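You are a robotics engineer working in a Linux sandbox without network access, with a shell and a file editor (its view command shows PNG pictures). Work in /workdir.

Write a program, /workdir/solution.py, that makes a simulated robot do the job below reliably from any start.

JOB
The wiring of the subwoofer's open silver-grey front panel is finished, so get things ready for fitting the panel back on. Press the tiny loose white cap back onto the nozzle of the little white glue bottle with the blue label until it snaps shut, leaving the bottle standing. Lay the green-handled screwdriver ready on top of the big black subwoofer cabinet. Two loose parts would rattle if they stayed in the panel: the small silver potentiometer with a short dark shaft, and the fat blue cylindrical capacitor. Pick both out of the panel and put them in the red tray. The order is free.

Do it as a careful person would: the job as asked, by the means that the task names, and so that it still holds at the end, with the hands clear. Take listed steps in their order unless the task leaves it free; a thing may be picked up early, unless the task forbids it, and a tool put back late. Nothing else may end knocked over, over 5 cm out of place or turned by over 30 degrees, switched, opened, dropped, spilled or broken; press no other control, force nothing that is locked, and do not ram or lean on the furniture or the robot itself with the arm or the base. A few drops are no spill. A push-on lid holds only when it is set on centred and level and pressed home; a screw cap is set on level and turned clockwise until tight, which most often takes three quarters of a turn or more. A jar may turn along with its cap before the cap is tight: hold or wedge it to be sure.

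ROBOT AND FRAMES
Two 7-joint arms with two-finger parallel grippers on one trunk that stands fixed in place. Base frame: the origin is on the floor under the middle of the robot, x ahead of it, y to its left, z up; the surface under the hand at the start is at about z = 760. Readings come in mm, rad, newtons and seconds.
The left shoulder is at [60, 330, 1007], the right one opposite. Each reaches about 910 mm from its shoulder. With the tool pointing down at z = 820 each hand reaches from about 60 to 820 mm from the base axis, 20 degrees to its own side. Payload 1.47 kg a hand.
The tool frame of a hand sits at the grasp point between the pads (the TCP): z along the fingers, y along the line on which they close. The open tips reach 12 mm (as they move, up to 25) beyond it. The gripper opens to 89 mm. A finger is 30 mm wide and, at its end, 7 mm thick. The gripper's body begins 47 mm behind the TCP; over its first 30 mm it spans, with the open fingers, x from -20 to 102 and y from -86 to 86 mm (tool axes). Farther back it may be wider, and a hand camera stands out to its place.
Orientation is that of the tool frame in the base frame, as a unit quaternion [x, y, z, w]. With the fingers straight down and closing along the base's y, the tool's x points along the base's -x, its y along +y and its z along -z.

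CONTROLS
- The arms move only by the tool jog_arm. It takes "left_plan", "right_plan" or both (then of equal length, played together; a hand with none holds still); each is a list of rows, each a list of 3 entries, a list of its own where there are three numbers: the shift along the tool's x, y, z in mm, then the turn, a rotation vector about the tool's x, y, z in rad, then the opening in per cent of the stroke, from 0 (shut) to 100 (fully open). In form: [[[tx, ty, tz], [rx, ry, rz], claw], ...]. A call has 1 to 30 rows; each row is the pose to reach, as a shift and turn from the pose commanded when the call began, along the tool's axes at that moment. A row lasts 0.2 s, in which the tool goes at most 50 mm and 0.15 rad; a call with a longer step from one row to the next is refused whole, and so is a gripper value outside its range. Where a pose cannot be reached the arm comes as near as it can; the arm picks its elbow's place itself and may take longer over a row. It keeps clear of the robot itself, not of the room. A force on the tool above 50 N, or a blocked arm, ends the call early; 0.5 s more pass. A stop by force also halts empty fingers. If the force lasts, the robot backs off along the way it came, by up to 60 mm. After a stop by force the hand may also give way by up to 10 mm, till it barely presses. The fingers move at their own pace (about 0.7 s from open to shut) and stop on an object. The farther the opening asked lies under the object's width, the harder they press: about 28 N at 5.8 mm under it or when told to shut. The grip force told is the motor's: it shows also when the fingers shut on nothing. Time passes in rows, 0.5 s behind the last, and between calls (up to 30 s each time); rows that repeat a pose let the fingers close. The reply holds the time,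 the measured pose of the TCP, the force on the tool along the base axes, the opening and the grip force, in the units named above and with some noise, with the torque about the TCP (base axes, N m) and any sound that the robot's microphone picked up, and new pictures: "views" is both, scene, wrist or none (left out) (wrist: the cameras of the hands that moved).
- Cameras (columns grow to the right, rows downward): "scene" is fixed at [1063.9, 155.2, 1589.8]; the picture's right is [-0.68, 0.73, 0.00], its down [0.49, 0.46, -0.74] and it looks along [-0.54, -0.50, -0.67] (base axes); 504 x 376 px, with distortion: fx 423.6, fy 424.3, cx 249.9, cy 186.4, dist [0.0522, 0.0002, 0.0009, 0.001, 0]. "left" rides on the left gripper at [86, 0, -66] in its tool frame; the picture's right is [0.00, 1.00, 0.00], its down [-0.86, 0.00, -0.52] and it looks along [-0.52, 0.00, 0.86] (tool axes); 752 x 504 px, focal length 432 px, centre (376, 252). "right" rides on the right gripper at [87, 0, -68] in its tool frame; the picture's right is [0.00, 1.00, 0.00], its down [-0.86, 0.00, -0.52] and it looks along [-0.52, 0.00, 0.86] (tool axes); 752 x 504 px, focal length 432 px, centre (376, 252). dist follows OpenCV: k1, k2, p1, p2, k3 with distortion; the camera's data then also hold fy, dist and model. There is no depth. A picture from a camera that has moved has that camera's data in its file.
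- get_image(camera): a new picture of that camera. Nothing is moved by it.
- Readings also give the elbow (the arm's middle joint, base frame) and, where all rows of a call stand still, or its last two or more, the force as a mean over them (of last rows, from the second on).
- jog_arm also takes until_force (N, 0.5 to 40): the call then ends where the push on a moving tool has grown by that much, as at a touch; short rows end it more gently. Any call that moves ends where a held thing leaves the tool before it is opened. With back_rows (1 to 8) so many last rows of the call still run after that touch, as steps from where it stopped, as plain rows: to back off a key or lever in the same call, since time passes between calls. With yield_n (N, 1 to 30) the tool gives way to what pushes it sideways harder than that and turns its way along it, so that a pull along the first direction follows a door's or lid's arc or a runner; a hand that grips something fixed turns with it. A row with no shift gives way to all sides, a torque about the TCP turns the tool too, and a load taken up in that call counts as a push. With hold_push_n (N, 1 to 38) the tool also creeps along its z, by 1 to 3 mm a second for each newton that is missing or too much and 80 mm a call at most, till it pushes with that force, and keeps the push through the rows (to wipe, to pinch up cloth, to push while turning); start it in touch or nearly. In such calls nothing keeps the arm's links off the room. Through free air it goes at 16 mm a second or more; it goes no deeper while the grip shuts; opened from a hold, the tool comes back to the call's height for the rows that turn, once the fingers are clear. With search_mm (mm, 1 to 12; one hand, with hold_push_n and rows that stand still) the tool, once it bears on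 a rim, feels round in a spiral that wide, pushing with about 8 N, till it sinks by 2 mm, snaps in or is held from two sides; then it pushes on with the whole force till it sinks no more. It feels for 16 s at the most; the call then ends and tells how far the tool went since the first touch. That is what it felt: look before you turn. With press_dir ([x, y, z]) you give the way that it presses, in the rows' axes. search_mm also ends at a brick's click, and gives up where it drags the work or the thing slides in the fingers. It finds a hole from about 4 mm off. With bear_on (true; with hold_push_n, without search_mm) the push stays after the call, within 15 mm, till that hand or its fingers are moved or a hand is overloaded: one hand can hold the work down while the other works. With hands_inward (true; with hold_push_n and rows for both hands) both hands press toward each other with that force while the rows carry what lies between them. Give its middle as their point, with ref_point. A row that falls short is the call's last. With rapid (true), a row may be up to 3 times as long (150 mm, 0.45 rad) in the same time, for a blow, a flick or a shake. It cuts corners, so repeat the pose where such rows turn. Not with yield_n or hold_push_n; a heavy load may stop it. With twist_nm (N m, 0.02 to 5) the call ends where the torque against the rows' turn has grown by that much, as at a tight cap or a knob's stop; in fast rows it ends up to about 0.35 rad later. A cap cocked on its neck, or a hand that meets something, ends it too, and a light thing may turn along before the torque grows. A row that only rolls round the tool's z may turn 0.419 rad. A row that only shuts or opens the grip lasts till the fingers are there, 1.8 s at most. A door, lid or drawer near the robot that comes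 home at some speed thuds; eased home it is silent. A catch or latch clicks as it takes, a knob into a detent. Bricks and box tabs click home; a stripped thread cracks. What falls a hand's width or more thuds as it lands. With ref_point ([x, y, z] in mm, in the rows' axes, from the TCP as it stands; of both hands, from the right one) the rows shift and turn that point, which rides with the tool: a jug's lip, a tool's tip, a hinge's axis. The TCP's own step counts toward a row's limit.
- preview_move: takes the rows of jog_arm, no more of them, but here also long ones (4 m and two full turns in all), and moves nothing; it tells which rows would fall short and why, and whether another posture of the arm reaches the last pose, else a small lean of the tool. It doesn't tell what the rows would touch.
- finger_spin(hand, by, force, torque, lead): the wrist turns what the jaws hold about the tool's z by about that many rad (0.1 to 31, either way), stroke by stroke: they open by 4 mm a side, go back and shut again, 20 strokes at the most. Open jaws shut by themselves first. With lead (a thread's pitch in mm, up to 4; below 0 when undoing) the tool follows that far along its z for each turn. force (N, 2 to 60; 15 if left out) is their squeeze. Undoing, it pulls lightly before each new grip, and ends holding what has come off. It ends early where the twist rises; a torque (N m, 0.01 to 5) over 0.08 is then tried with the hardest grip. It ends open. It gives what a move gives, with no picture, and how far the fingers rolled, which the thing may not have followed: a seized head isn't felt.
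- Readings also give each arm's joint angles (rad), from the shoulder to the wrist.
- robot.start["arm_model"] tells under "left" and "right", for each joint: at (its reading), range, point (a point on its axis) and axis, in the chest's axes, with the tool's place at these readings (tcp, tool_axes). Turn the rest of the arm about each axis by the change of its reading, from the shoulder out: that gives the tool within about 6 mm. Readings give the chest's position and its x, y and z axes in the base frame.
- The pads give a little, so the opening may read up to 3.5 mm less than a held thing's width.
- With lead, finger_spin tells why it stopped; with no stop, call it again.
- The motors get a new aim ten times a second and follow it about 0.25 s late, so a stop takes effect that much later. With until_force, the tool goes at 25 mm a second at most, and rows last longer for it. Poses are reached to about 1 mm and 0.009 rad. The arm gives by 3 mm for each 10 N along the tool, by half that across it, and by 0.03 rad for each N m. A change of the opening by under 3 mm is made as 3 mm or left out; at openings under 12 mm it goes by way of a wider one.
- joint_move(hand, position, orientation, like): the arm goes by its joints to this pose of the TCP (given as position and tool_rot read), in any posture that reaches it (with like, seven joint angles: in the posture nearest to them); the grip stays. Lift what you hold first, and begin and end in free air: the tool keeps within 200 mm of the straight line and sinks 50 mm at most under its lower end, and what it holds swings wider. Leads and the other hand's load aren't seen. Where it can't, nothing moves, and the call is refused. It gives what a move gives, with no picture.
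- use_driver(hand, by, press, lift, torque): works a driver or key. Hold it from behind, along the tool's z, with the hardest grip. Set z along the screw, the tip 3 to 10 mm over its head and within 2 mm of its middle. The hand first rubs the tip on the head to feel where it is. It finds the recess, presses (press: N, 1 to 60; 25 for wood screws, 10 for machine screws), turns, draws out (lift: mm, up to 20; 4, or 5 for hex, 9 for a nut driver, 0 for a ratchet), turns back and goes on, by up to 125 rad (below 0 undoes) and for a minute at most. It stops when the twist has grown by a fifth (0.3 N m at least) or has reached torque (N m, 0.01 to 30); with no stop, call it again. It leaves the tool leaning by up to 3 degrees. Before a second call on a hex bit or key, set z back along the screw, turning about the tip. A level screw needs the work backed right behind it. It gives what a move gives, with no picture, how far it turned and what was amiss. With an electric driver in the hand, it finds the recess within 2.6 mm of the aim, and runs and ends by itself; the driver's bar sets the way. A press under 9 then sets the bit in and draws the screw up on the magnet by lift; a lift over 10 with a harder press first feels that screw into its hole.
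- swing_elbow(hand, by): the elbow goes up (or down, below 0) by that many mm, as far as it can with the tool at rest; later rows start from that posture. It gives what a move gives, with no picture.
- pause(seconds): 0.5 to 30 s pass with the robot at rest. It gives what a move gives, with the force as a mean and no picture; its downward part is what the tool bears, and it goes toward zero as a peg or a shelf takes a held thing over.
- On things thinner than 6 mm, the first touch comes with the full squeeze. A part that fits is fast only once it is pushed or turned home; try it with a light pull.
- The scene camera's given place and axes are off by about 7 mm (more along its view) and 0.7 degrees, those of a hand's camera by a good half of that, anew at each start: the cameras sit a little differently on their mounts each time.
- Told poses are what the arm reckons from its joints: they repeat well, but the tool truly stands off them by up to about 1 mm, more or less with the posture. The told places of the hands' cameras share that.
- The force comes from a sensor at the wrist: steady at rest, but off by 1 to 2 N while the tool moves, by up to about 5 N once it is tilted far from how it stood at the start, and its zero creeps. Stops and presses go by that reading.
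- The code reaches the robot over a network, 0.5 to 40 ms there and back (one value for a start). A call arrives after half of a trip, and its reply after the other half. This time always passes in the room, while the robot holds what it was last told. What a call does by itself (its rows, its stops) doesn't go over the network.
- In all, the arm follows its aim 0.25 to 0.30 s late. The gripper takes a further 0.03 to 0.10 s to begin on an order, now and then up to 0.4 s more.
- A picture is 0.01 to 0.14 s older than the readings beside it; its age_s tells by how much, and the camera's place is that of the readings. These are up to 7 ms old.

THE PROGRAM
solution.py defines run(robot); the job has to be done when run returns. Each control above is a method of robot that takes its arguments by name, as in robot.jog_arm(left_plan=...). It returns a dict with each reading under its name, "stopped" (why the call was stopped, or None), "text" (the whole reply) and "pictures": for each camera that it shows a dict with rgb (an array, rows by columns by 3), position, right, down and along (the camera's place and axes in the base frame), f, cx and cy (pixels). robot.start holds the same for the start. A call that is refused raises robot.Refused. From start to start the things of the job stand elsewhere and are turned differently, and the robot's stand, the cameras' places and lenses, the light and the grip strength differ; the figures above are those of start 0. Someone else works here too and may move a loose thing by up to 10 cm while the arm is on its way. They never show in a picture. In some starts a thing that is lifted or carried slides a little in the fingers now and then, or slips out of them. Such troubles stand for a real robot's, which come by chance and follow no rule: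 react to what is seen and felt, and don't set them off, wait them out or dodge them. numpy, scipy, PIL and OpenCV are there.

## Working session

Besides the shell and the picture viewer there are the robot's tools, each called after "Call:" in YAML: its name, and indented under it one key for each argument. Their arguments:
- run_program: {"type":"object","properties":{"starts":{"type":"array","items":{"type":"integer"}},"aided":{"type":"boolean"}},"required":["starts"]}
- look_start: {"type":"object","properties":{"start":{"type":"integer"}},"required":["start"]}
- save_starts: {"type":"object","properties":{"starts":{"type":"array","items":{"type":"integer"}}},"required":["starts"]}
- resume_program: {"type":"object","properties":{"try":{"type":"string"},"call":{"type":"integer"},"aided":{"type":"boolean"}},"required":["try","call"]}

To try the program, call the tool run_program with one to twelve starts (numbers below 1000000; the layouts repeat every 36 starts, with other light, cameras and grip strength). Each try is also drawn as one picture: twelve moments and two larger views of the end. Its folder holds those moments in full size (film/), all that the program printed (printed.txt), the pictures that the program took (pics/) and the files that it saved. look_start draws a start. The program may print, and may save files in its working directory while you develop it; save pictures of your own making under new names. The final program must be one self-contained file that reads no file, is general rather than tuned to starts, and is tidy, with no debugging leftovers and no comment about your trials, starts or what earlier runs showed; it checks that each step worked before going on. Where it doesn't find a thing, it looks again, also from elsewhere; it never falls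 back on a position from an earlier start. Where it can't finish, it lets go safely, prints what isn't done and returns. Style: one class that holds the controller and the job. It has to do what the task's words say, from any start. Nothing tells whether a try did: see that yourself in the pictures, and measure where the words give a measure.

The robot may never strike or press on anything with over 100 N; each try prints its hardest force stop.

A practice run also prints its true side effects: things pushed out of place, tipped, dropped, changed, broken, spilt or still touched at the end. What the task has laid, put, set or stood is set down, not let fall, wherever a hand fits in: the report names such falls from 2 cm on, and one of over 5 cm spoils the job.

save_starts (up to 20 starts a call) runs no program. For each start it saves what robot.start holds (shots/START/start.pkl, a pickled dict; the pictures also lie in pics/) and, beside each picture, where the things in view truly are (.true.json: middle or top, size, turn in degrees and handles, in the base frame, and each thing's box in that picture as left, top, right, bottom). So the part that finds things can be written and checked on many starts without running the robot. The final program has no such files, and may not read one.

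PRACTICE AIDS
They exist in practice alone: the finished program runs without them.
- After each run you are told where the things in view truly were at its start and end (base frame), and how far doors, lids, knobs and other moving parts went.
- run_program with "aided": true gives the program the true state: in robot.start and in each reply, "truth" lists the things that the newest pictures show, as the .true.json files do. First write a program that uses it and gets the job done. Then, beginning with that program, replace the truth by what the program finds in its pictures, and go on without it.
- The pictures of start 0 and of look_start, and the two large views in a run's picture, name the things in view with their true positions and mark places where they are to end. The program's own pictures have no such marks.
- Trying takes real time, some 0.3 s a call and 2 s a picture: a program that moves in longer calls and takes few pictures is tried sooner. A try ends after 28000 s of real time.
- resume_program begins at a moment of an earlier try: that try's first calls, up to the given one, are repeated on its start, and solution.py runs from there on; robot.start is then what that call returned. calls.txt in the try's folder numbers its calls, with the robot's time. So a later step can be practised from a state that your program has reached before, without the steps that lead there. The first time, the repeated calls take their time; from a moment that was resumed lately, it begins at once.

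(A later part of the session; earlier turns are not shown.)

```bash
cd /workdir/dev; ls; wc -l main.py main_v2.py; sed -n 1,560p main.py
```

```text
__pycache__
acc.py
ana.py
bot.py
bot2.py
bot3.py
bot4.py
bot5.py
bot_ds.py
build.sh
cal.pkl
cap1.py
cap_ds.py
capl.py
depth.py
ds.py
e1.py
e2.py
e3.py
e4.py
ed.py
ev.py
fing.py
fp.py
kin.py
lg.py
main.py
main_v1_good.py
main_v2.py
marg.py
mk.py
nt.py
pics.py
plain.py
plans.py
rp.py
s0.png
s1.png
s2.png
sheet.py
short.sh
src
t.py
t2.py
t3.py
t4.py
tilts.py
truth.py
un.py
v.png
v1.png
vis.py
xlib.py
  1067 main.py
  1007 main_v2.py
  2074 total
"""Cap the glue bottle, lay the screwdriver on the cabinet, put two loose parts in the tray.

Lengths are in mm and angles in degrees. A pose is (x, y, z, yaw, tilt): the fingers always
close along a level line, and lean by tilt from straight down toward the direction yaw.
"""
from contextlib import suppress
from functools import partial
from types import SimpleNamespace as Record

import cv2
import numpy as np
from scipy import ndimage
from scipy.optimize import least_squares
from scipy.spatial.transform import Rotation

TABLE = 760.0
UP = np.array([0.0, 0.0, 1.0])
STROKE = 88.85

CAMERA_AT = np.array([86.5, 0.0, -67.9])
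CAMERA_AXES = Rotation.from_euler("ZX", [90, -31.14], degrees=True).as_matrix()

NOZZLE_TOP = TABLE + 101.0
CABINET_TOP = TABLE + 232.0
CABINET_SIZE = np.array([258.0, 170.0])
TRAY_SIZE = np.array([120.0, 90.0])
WIDE_VIEW = 430.0
IMPOSSIBLE = 500.0

# The tints in which edges are sought, and how a tint behaves across an edge:
# higher inside, different either way, the same on both sides, or on neither side.
LIGHT, COOL, BLUE, GREEN, RED, TAN = range(6)
RISE, EDGE, FLAT, NONE = range(4)


class Workbench:
    """One arm of the robot, what its camera has found, and the job."""

    def __init__(self, robot):
        self.robot = robot
        self.readings = dict(robot.start)
        self.shapes = self.catalogue()
        self.hand = None
        self.opening = STROKE
        self.held = None
        self.snapped = False
        self.cap_home = None
        self.touched = set()
        self.missed = []
        self.mount = np.zeros(6)
        self.finger_pictures = []
        self.views = []
        self.cloud = np.empty((0, 3))
        self.work_area = None
        self.leads = {}
        self.places = {}

    # ---------------------------------------------------------------- geometry

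    @staticmethod
    def heading(yaw):
        yaw = np.radians(yaw)
        return np.stack([np.cos(yaw), np.sin(yaw), np.zeros_like(yaw)], -1)

    @staticmethod
    def bearing(vector):
        return np.degrees(np.arctan2(vector[..., 1], vector[..., 0]))

    @staticmethod
    def wrap(angle):
        return (angle + 180) % 360 - 180

    @staticmethod
    def apart(first, second):
        return np.linalg.norm(first[..., :2] - second[..., :2], axis=-1)

    @staticmethod
    def shifted(pose, by):
        return np.concatenate([pose[..., :3] + by, pose[..., 3:]], -1)

    def axes(self, pose):
        """The tool's axes as the columns of a matrix, for one pose or many."""
        ahead, tilt = self.heading(pose[..., 3]), np.radians(pose[..., 4:])
        x = ahead * np.cos(tilt) + UP * np.sin(tilt)
        z = ahead * np.sin(tilt) - UP * np.cos(tilt)
        return np.stack([x, np.cross(z, x), z], -1)

    def pose_for(self, point, in_tool, yaw, tilt):
        """The pose that brings a point of the tool frame to a point of the room."""
        pose = np.r_[point, yaw, tilt].astype(float)
        return self.shifted(pose, -self.axes(pose) @ in_tool)

    def arm_bearing(self, point):
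        return self.bearing(point[..., :3] - self.robot.start["arm_model"][self.hand]["point"][0])

    @staticmethod
    def fingertip(width):
        """How far the fingertips reach beyond the TCP at this opening."""
        return np.sqrt(55 ** 2 - (width / 2 - 9) ** 2) - 30.04

    def hand_points(self, width):
        """Points that fill the fingers and the rest of the hand, in the tool frame."""
        half, tip = width / 2, self.fingertip(width)
        fingers = [(-15, 15, half, half + 6.5, tip - 10, tip),
                   (-15, 15, half, half + 13, tip - 40, tip - 10)]
        body = [(-15, 15, half, half + 16, tip - 52, tip - 40),
                (-20, 20, 0, min(half + 52, 86), -95, tip - 52),
                (-25, 35, 0, 55, -80, -47), (35, 120, 0, 25, -110, -58), (-60, 50, 0, 55, -230, -80)]

        def fill(boxes, step):
            grids = [np.meshgrid(*[np.linspace(low, high, 2 + int((high - low) / step))
                                   for low, high in np.reshape(box, (3, 2))]) for box in boxes]
            points = np.vstack([np.stack(grid, -1).reshape(-1, 3) for grid in grids])
            return np.vstack([points, points * [1, -1, 1]])

        return fill(fingers, 5), fill(body, 16)

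    def joints_for(self, poses, hand):
        """Elbow-up joint angles for many poses, and by how much each pose is missed."""
        model = self.robot.start["arm_model"][hand]
        goal, goal_axes = poses[:, :3] - self.readings["chest position"], self.axes(poses)
        low, high = np.transpose(model["range"]) + [[0.15], [-0.15]]
        low[3] = 0.62
        sense, bearing = model["axis"][0][2], self.bearing(goal - model["point"][0])
        joints = np.tile([0, 0.2, 0, 1.7, 0, 1.0, 0], (len(poses), 1))
        joints[:, 0] = sense * np.radians(bearing)
        joints[:, 6] = sense * np.radians(self.wrap(bearing - poses[:, 3]))
        for step in range(36):
            turn, shift, points, lines = np.tile(np.eye(3), (len(poses), 1, 1)), 0, [], []
            for angle, point, axis in zip((joints - model["at"]).T, model["point"], model["axis"]):
                points.append(turn @ point + shift)
                lines.append(turn @ axis)
                turn = turn @ Rotation.from_rotvec(np.outer(angle, axis)).as_matrix()
                shift = points[-1] - turn @ point
            tcp, points, lines = turn @ model["tcp"] + shift, np.stack(points, 1), np.stack(lines, 1)
            twist = Rotation.from_matrix(goal_axes @ model["tool_axes"] @ turn.mT).as_rotvec()
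            miss = np.hstack([(goal - tcp) / 300, twist])[..., None]
            jacobian = np.dstack([np.cross(lines, tcp[:, None] - points) / 300, lines]).mT
            drift = (joints * [0, 0, -0.3, 0, -0.1, 0, 0] * (step < 26))[..., None]
            pull = np.linalg.solve(jacobian @ jacobian.mT + 2e-3 * np.eye(6), miss - jacobian @ drift)
            change = (drift + jacobian.mT @ pull)[..., 0]
            change /= np.maximum(1, abs(change).max(1, keepdims=True) / 0.3)
            joints = np.clip(joints + change, low, high)
        return joints, 300 * np.linalg.norm(miss[..., 0], axis=1)

    # ---------------------------------------------------------------- planning

    @staticmethod
    def cells(points):
        """Row and column of points in a height map of the room with 2 mm cells."""
        return (np.clip(points[..., 0] / 2 + 0.5, 0, 699).astype(int),
                np.clip(points[..., 1] / 2 + 500.5, 0, 999).astype(int))

    def obstacles(self, target=None):
        """Height maps of what the hand should miss: (heights, weight for fingers, for body)."""
        seen, solid = np.zeros((2, 700, 1000), np.float32)
        cloud = self.cloud[self.cloud[:, 2] > TABLE + 5]
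        if target:
            offset, axis, grasp = cloud - target.at, self.heading(target.yaw), target.shape.grasps[0]
            offset -= np.outer(np.clip(offset @ axis, -target.shape.reach, target.shape.reach), axis)
            beside = np.hypot(offset[:, 0], offset[:, 1]) > grasp.width / 2 + 5
            cloud = cloud[beside & (offset[:, 2] > 5 - grasp.depth)]
        np.maximum.at(seen, self.cells(cloud), cloud[:, 2])
        if "bottle" in self.places:
            bottle = self.places["bottle"]
            middle = tuple(map(int, self.cells(bottle.at)[::-1]))
            for half_axes, top in (((6, 9), -39), ((5, 5), -23), ((3, 3), 5)):
                cv2.ellipse(solid, middle, half_axes, -bottle.yaw, 0, 360, NOZZLE_TOP + top, -1)
        if "cabinet" in self.places:
            corners = self.corners(self.places["cabinet"], CABINET_SIZE + 18)
            cv2.fillConvexPoly(solid, np.int32(self.cells(corners)[::-1]).T, CABINET_TOP + 12)
        layers = [(seen, 0, 60, 0), (seen, 4, 6, 100), (seen, 20, 0, 15),
                  (solid, 2, 3000, 0), (solid, 8, 20, 5000), (solid, 24, 1, 30)]
        maps = []
        for heights, margin, *weights in layers:
            disc = cv2.getStructuringElement(cv2.MORPH_ELLIPSE, (margin + 1, margin + 1))
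            maps.append((cv2.dilate(heights, disc) + margin / 2, weights))
        return maps

    def corners(self, place, size):
        signs = np.array([[1, 1], [1, -1], [-1, -1], [-1, 1]])
        return place.at + (signs * size / 2) @ self.heading(place.yaw + np.array([0, 90]))

    def within(self, point, place, size):
        return np.all(abs(self.heading(place.yaw + np.array([0, 90])) @ (point - place.at)) < size / 2)

    def crowding(self, poses, width, maps):
        """A cost for each pose that grows as the hand nears or enters obstacles."""
        cost = 0
        for part, points in enumerate(self.hand_points(width)):
            points = poses[..., None, :3] + points @ self.axes(poses).mT
            cells = self.cells(points)
            for heights, weights in maps:
                cost += weights[part] * np.sqrt(np.clip((heights[cells] - points[..., 2]) / 4, 0, 1).mean(-1))
        return cost

    def strain(self, poses):
        """A cost for each pose that grows as the arm's posture gets awkward."""
        joints, miss = self.joints_for(poses.reshape(-1, 5), self.hand)
        elbow, roll, bend, spin = abs(joints[:, 3:].T)
        excess = [10 * (0.9 - elbow), 10 * (elbow - 2.55), 3 * (roll - 1.1),
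                  4 * (0.35 - joints[:, 5]), 4 * (bend - 2.2), 5 * (spin - 2.1)]
        return (np.maximum(excess, 0).sum(0) + IMPOSSIBLE * (miss > 1)).reshape(poses.shape[:-1])

    @staticmethod
    def cheapest(poses, cost):
        if cost.min() >= IMPOSSIBLE:
            raise RuntimeError("no free pose within reach")
        return poses[cost.argmin()]

    # ---------------------------------------------------------------- moving

    def reading(self, name):
        return np.array(self.readings[f"{self.hand}_{name}"], float)

    def pose(self):
        x, y, z = Rotation.from_quat(self.reading("tool_rot")).as_matrix().T
        return np.r_[self.reading("position"), self.bearing(y) + 90, np.degrees(np.arctan2(x[2], -z[2]))]

    def in_room(self, in_tool):
        return self.reading("position") + Rotation.from_quat(self.reading("tool_rot")).apply(in_tool)

    def path(self, start, end, step):
        """Poses from start to end that turn the way which keeps the wrist off its stop."""
        ends = np.array([start, end])
        bearing = self.arm_bearing(ends)
        ends[:, 3] = bearing + self.wrap(ends[:, 3] - bearing)
        change = ends[1] - ends[0]
        count = max(np.linalg.norm(change[:3]) / step, np.linalg.norm(change[3:]) / 6.5)
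        return np.linspace(*ends, int(count) + 2)[1:]

    def follow(self, poses, **options):
        """Jog through the poses; true if something stopped the hand on its way."""
        for first in range(0, len(poses), 30):
            batch = poses[first:first + 30]
            back = Rotation.from_quat(self.reading("tool_rot")).inv()
            shifts = back.apply(batch[:, :3] - self.reading("position"))
            turns = (back * Rotation.from_matrix(self.axes(batch))).as_rotvec()
            rows = [[shift.tolist(), turn.tolist(), 100 * (self.opening / STROKE)]
                    for shift, turn in zip(shifts, turns)]
            self.take(self.robot.jog_arm(**{f"{self.hand}_plan": rows}, **options))
            if self.readings["stopped"]:
                return True
        return False

    def take(self, reply):
        self.readings.update({"heard": None, **reply})

    def move(self, pose, step=25.0, rest=3, **options):
        return self.follow(np.vstack([self.path(self.pose(), pose, step)] + [pose] * rest), **options)

    def rise_to(self, z, step=25.0):
        pose = self.pose()
        self.move(self.shifted(pose, max(z - pose[2], 0) * UP), step, rest=0)

    def set_opening(self, width):
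        self.opening = width
        rows = [[[0, 0, 0], [0, 0, 0], 100 * (width / STROKE)]] * 4
        self.take(self.robot.jog_arm(**{f"{self.hand}_plan": rows}))

    def travel(self, goal, opening=None, **options):
        """Go up, across at a height that clears everything, and down to the goal."""
        start, maps = self.pose(), self.obstacles()
        opening = self.opening if opening is None else opening
        width = max(opening, self.reading("width"))
        crossings = []
        for level in NOZZLE_TOP + 50 + 25 * np.arange(9):
            ends = [self.shifted(pose, UP * max(level - pose[2], 0)) for pose in (start, goal)]
            cost = self.crowding(self.shifted(self.path(*ends, 15), -10 * UP), width, maps).max()
            crossings.append((cost + level / 50, ends))
        above_start, above_goal = min(crossings, key=lambda crossing: crossing[0])[1]
        stopped = above_start[2] > start[2] + 1 and self.move(above_start, rest=0)
        if not stopped:
            self.opening = opening
            stopped = self.move(above_goal, 35, rest=1)
        self.check_grip()
        if stopped or np.linalg.norm(self.pose()[:2] - goal[:2]) > 25 or self.move(goal, 20, **options):
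            self.check_grip()
            raise RuntimeError("the hand did not get through")

    def swing_to(self, hand, pose):
        """Go to a pose high above the bench by the joints, ending with the elbow up."""
        joints, _ = self.joints_for(pose[None], hand)
        self.take(self.robot.joint_move(hand=hand, position=pose[:3].tolist(), like=joints[0].tolist(),
                                        orientation=Rotation.from_matrix(self.axes(pose)).as_quat().tolist()))

    def use_hand(self, hand):
        """Park the other arm and turn this one toward the work."""
        if hand != self.hand:
            self.hand, self.mount, self.finger_pictures = hand, np.zeros(6), []
            other, side = ("right", -1) if hand == "left" else ("left", 1)
            self.swing_to(other, np.array([300.0, 560 * side, TABLE + 440, 45 * side, 0]))
            self.face(self.work_area)

    def face(self, point):
        shoulder, yaw = self.robot.start["arm_model"][self.hand]["point"][0], self.arm_bearing(point)
        self.swing_to(self.hand, np.r_[(shoulder + 420 * self.heading(yaw))[:2], TABLE + 400, yaw, 20])

    def untwist(self, point):
        """Jogging lets the elbow creep sideways and down; start afresh before it gets low."""
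        joints, _ = self.joints_for(self.pose()[None], self.hand)
        if abs(self.reading("joint angles") - joints[0])[:3].max() > 1.2:
            self.rise_to(TABLE + 380)
            with suppress(self.robot.Refused):
                self.face(point)
< truncated lines 363-367 >
...xels that fingers leave free."""
        camera = camera or self.hand
        picture = self.readings["pictures"][camera]
        axes = np.column_stack([picture[key] for key in ("right", "down", "along")])
        axes = Rotation.from_matrix(axes).as_matrix()
        lens = np.array([[picture["f"], 0, picture["cx"] - 0.5],
                         [0, picture.get("fy", picture["f"]), picture["cy"] - 0.5], [0, 0, 1]])
        view = Record(rgb=picture["rgb"], lens=lens, axes=axes, at=np.array(picture["position"]),
                      free=np.ones(picture["rgb"].shape[:2], np.uint8))
        if camera == "scene":
            view.rgb = cv2.undistort(view.rgb, lens, np.array(picture["dist"]))
            view.free = cv2.undistort(view.free, lens, np.array(picture["dist"]))
            return view
        view.tool, view.tcp = axes @ CAMERA_AXES.T, np.array(self.readings[f"{camera}_position"])
        self.seat(view, self.mount)
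        width = self.readings[f"{camera}_width"]
        profile = ((-2, 4), (10, 4), (18, -10), (26, -45), (60, -66), (-2, -70))
        for side in (-1, 1):
            hull = np.array([(x, side * (width / 2 + y), self.fingertip(width) + z)
                             for x in (-15, 15) for y, z in profile])
            pixels = self.project(view, view.tcp + hull @ view.tool.T)
            cv2.fillConvexPoly(view.free, cv2.convexHull(pixels.astype(np.int32)), 0)
        return view

    @staticmethod
    def seat(view, mount):
        """Place a hand camera's view by its mount's shift (mm) and turn (mrad)."""
        view.at = view.tcp + view.tool @ (CAMERA_AT + mount[:3])
        view.axes = view.tool @ CAMERA_AXES @ Rotation.from_rotvec(mount[3:] / 1000).as_matrix()
        return view

    @staticmethod
    def project(view, points):
        rays = (points - view.at) @ view.axes @ view.lens.T
        return rays[..., :2] / np.maximum(rays[..., 2:], 1e-3)

    @staticmethod
    def at_height(view, pixels, z):
        rays = np.insert(np.asarray(pixels, float), 2, 1, -1) @ (view.axes @ np.linalg.inv(view.lens)).T
        return view.at + rays * ((z - view.at[2]) / rays[..., 2])[..., None]

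    @staticmethod
    def homography(view, z):
        """From (x, y) on the level plane at z to pixels."""
        return view.lens @ view.axes.T @ np.column_stack([[1, 0, 0], [0, 1, 0], z * UP - view.at])

    @staticmethod
    def sample(image, pixels):
        return ndimage.map_coordinates(image, [pixels[..., 1], pixels[..., 0]], order=1)

    def calibrate(self, lens):
        """Find how the camera sits on its mount from the outline of the open fingers."""
        gray = np.mean(self.finger_pictures, 0, dtype=np.float32)
        edges = [((-10, 0, -1.22), (10, 0, -1.22), 14), ((-14.62, 0, -20), (-14.62, 0, -6), 12),
                 ((14.77, 2.8, -1.23), (14.77, 5.7, -1.23), 8), ((16, 6.74, -5), (16, 6.74, -13), 8)]
        points = np.vstack([np.linspace(*edge) for edge in edges]) + [0, STROKE / 2, self.fingertip(STROKE)]
        along = np.vstack([np.tile(np.subtract(end, begin), (count, 1)) for begin, end, count in edges])
        points, along = np.vstack([points, points * [1, -1, 1]]), np.vstack([along, along * [-1, 1, -1]])
        view = Record(lens=lens, tool=np.eye(3), tcp=np.zeros(3))

        def outline(mount, shift=0):
            return self.project(self.seat(view, mount), points + shift)

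        def misfit(mount, found, weight):
            return np.r_[weight * ((outline(mount) - found) * normals).sum(1), 0.3 * mount / [3, 3, 3, 4, 4, 4]]

        mount = np.zeros(6)
        normals = (outline(mount, along / 100) - outline(mount)) @ [[0, -1], [1, 0]]
        normals /= np.linalg.norm(normals, axis=1, keepdims=True)
        shifts = np.mgrid[-11:12, -11:12, -11:12].reshape(3, -1).T
        pixels = outline(mount, -shifts[:, None])
        soft = cv2.GaussianBlur(np.log(np.minimum(gray, 110) + 10), (0, 0), 1.5)
        contrast = self.sample(soft, pixels + 3 * normals) - self.sample(soft, pixels - 3 * normals)
        mount[:3] = shifts[np.minimum(contrast, 0.4).mean(1).argmax()]
        soft = cv2.GaussianBlur(gray, (0, 0), 0.8)
        for reach in (5, 2):
            pixels = outline(mount) + np.arange(-reach, reach, 0.1)[:, None, None] * normals
            slope = self.sample(soft, pixels + normals) - self.sample(soft, pixels - normals)
            slope = ndimage.gaussian_filter1d(slope, 3, axis=0)
            found, weight = pixels[slope.argmax(0), np.arange(len(points))], np.clip(slope.max(0) / 30, 0, 1)
            mount = least_squares(misfit, mount, loss="soft_l1", f_scale=0.3, args=(found, weight)).x
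        self.mount = mount

    def relief(self, views):
        """Points of the room, from the level planes at which neighbouring views agree."""
        first, size = views[0], views[0].free.shape[::-1]
        nearest = max(first.at[2] - CABINET_TOP - 25, 125)
        levels = first.at[2] - 1 / np.linspace(1 / (first.at[2] - TABLE + 12), 1 / nearest, 80)
        details = []
        for view in views:
            log = np.log(cv2.GaussianBlur(view.rgb.astype(np.float32), (0, 0), 0.8) + 25)
            details.append(np.dstack([log - 0.9 * cv2.GaussianBlur(log, (0, 0), 4), np.float32(1 - view.free)]))
        costs = np.zeros((len(levels), *first.free.shape), np.float32)
        for cost, z in zip(costs, levels):
            for view, detail in zip(views[1:], details[1:]):
                warp = self.homography(first, z) @ np.linalg.inv(self.homography(view, z))
                difference = cv2.absdiff(cv2.warpPerspective(detail, warp, size, borderValue=(0, 0, 0, 1)), details[0])
                cost += np.minimum(cv2.transform(difference, np.ones((1, 4))), 0.6)
            cost[:] = cv2.GaussianBlur(cost, (0, 0), 1.6)
        best = np.clip(costs.argmin(0), 1, len(levels) - 2)
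        below, least, above = np.take_along_axis(costs, np.array([best - 1, best, best + 1]), 0)
        for offset in range(-4, 5):
            np.put_along_axis(costs, np.clip(best + offset, 0, len(levels) - 1)[None], 9, 0)
        sure = (least < np.minimum(below, above)) & (least < 0.35) & (costs.min(0) > 1.35 * least + 0.015)
        sure &= (first.free > 0) & (cv2.morphologyEx(np.uint8(best), cv2.MORPH_GRADIENT, np.ones((5, 5))) < 4)
        best = np.int16(best * sure)
        cv2.filterSpeckles(best, 0, 40, 1)
        kept = np.nonzero(best)
        level = best[kept] + (below - above)[kept] / (2 * (below + above - 2 * least)[kept])
        pixels = np.column_stack(kept[::-1])
        points = self.at_height(first, pixels, np.interp(level, range(len(levels)), levels))
        return points[self.shown(views, self.at_height(first, pixels, TABLE))]

    def shown(self, views, points):
        return np.all([self.sample(view.free, self.project(view, points)) for view in views], 0)

    def viewpoints(self, target, distance):
        """Three free poses, side by side, from which the camera looks down on the target."""
        choices = []
        for turn in range(-90, 91, 30):
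            for tilt in (1, 11, 21, 31, 41, 51, 61):
                yaw = self.arm_bearing(target) + turn
                pose = self.pose_for(target, CAMERA_AT + distance * CAMERA_AXES[:, 2], yaw, tilt)
                aside = [self.shifted(pose, 0.14 * distance * self.heading(yaw + way)) for way in (135, -135)]
                choices.append(([pose] + aside, abs(turn) / 60 + abs(tilt - 31) / 8))
        poses, bias = map(np.array, zip(*choices))
        cost = self.strain(poses) + self.crowding(self.shifted(poses, -10 * UP), STROKE, self.obstacles())
        return self.cheapest(poses, cost.max(1) + bias)

    def inspect(self, target, distance):
        """Take three views of the target and renew the cloud there; false if it is out of reach."""
        try:
            poses, views = self.viewpoints(target, distance), []
        except RuntimeError:
            return False
        self.untwist(target)
        for pose in poses:
            if views:
                self.move(pose, 20, views="wrist")
            else:
                self.travel(pose, 0 if self.held else STROKE, views="wrist")
            views.append(self.view())
        self.check_grip()
        if not self.held:
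            self.finger_pictures += [cv2.cvtColor(view.rgb, cv2.COLOR_RGB2GRAY) for view in views]
            self.calibrate(views[0].lens)
        self.views = [self.seat(view, self.mount) for view in views]
        self.cloud = np.vstack([self.cloud[~self.shown(views, self.cloud)], self.relief(views)])
        return True

    # ---------------------------------------------------------------- finding

    @staticmethod
    def tints(view):
        """How light, cool, blue, green, red and tan each pixel is, as one tall image."""
        if not hasattr(view, "tints"):
            r, g, b = cv2.split(cv2.GaussianBlur(view.rgb.astype(np.float32), (0, 0), 0.8))
            colours = [b - (r + g) / 2, b - np.maximum(r, g), g - np.maximum(r, b),
                       r - np.maximum(g, b), np.minimum(r - b, 2 * (g - b))]
            tints = np.array([np.log(np.minimum(g, b) + 15), *(colours / (r + g + b + 30))])
            tints[BLUE:] = np.maximum(tints[BLUE:], -0.03)
            tints[GREEN] = cv2.morphologyEx(tints[GREEN], cv2.MORPH_CLOSE, np.ones((9, 9)))
            tints[:, cv2.erode(view.free, None, borderValue=0) == 0] = np.nan
            view.tints = tints
        return view.tints

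    @classmethod
    def catalogue(cls):
        """How each thing looks and is gripped in each way it can rest, x being along its length.

        An outline is made of parts that must all match, and a part of short edges. An edge with a
        positive radius is the side of a rod; a negative one sets its two sides farther apart.
        rest: height of its origin; mark: tint, size and place of a blob that gives it away;
        slack: how far from an edge its two sides are compared; sure: the score that confirms it;
        reach: half the length of its axis; fallen: only expected once the thing has been handled.
        A grasp aims at a point that lies shift ahead of the origin and up above it; the fingers
        open to gap, go depth below it and close on width.
        """
        def edges(points, along, radius, tint, contrast, kind=RISE):
            return np.array([[*point, *way, radius, tint, contrast, kind]
                             for point, way in zip(points, np.broadcast_to(along, np.shape(points)))])

        def rod(begin, end, radius, count, *look):
            points, along = np.linspace(begin, end, count), np.subtract(end, begin)
            return np.vstack([edges(points, side * along, radius, *look) for side in (1, -1)])

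        def ring(middle, radius, count, *look, arc=180, spread=0):
            turns = np.linspace(-arc, arc, 2 * count + 1)[1::2]
            return edges(middle + radius * cls.heading(turns), radius * cls.heading(turns + 90), -spread, *look)

        def box(middle, size, counts, *look):
            sides = []
            for side in range(4):
                out, along = cls.heading(np.array([90 * side, 90 * side + 90]))
                spread = np.linspace(-0.38, 0.38, counts[side % 2]) * size[1 - side % 2]
                sides.extend(edges(middle + size[side % 2] / 2 * out + np.outer(spread, along), along, 0, *look))
            return np.array(sides)

        def pairs(insides, outsides, *look):
            return np.vstack([edges([(inside + outside) / 2], np.cross(UP, outside - inside),
                                    2 - cls.apart(inside, outside) / 2, *look)
                              for inside, outside in zip(insides, outsides)])

        def colourless(middle, radius, contrast):
            return np.vstack([ring(middle, radius, 4, tint, contrast, NONE) for tint in (BLUE, GREEN, RED)])

        def shape(*parts, fallen=False, **facts):
            splits = np.cumsum([len(part) for part in parts])[:-1]
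            return Record(edges=np.vstack(parts), splits=splits, fallen=fallen, **facts)

        def grasp(width, gap, depth, turns, shifts=(0,), up=0, tilts=(0, 10, 20, 30, 40), bias=0):
            return [Record(width=width, gap=gap, depth=depth, turns=turns, shift=shift, up=up, tilts=tilts,
                           bias=bias + abs(shift) / 20) for shift in shifts]

        origin, all_round, half_round = np.zeros(3), range(0, 360, 15), range(0, 180, 15)
        by_sides, by_ends = (0, 180), (90, 270)
        body = [*np.split(ring(-70 * UP, np.array([21, 15, 0]), 16, COOL, 0.008, spread=4.5), 2),
                colourless(-70 * UP, 5, 0.08)]
        can, shaft = np.linspace((-7, -4, 6), (-7, 4, 6), 3), np.linspace((6, 0, 0), (10, 0, -1), 3)
        return {
            "cap": {
                "upright": shape(
                    *np.split(ring(6.6 * UP, 4.85, 24, LIGHT, 0.12), 8),
                    ring(6.6 * UP, 2.5, 8, LIGHT, 0.15, FLAT), ring(6.6 * UP, 4.85, 8, GREEN, 0.1, FLAT),
                    rest=6.7, mark=(LIGHT, 3, 6.6 * UP), turns=[0], slack=1.4, sure=0.7, reach=0,
                    grasps=grasp(9.7, 16, 5, all_round) + grasp(9.7, 16, 5, all_round, [-7], bias=40)),
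                "lying": shape(
                    *np.split(rod((-5, 0, 0), (5, 0, 0), 4.6, 5, LIGHT, 0.08), 2),
                    *np.split(box(2 * UP, (13.4, 8), (4, 0), LIGHT, 0.08), 2),
                    pairs(*np.array([np.linspace((x, -2, 4), (x, 2, 4), 3) for x in (-4, 4)]), LIGHT, 0.25, FLAT),
                    colourless(2 * UP, 3, 0.03), fallen=True,
                    rest=4.85, mark=(LIGHT, 3, 3 * UP), turns=half_round, slack=1.8, sure=0.77, reach=3,
                    grasps=grasp(9.7, 17, 3.3, [0], [10], tilts=[0]) + grasp(9.7, 17, 3.3, by_sides)
                    + grasp(13.4, 21, 3.3, by_ends)),
                "inverted": shape(
                    *np.split(ring(6.6 * UP, 4.85, 24, LIGHT, 0.08), 4),
                    *np.split(ring(6.6 * UP, 2.8, 8, LIGHT, -0.05), 2), colourless(6.6 * UP, 3, 0.03), fallen=True,
                    rest=6.7, mark=(LIGHT, 3, 6.6 * UP), turns=[0], slack=1.2, sure=0.7, reach=0,
                    grasps=grasp(9.7, 17, 3, all_round, [10], tilts=[0]) + grasp(9.7, 17, 5, all_round))},
            "bottle": {
                "open": shape(
                    *np.split(ring(origin, 1.35, 12, LIGHT, 0.03), 2), *body,
                    ring(-29 * UP, 6.5, 12, LIGHT, 0.25, FLAT),
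                    rest=101, mark=(LIGHT, 1, origin), turns=half_round, slack=1.2, sure=0.72),
                "capped": shape(
                    ring(4 * UP, 4.85, 20, LIGHT, 0.05), *body, ring(4 * UP, 2, 8, LIGHT, 0.15, FLAT),
                    rest=101, mark=(LIGHT, 3, 4 * UP), turns=half_round, slack=1.6, sure=0.7)},
            "potentiometer": {
                "upright": shape(
                    ring(2 * UP, 7.6, 16, LIGHT, 0.1), rod(12 * UP, 17 * UP, 2.9, 4, LIGHT, -0.15),
                    box((-10, 0, 0), (6, 14), (5, 3), TAN, 0.03),
```

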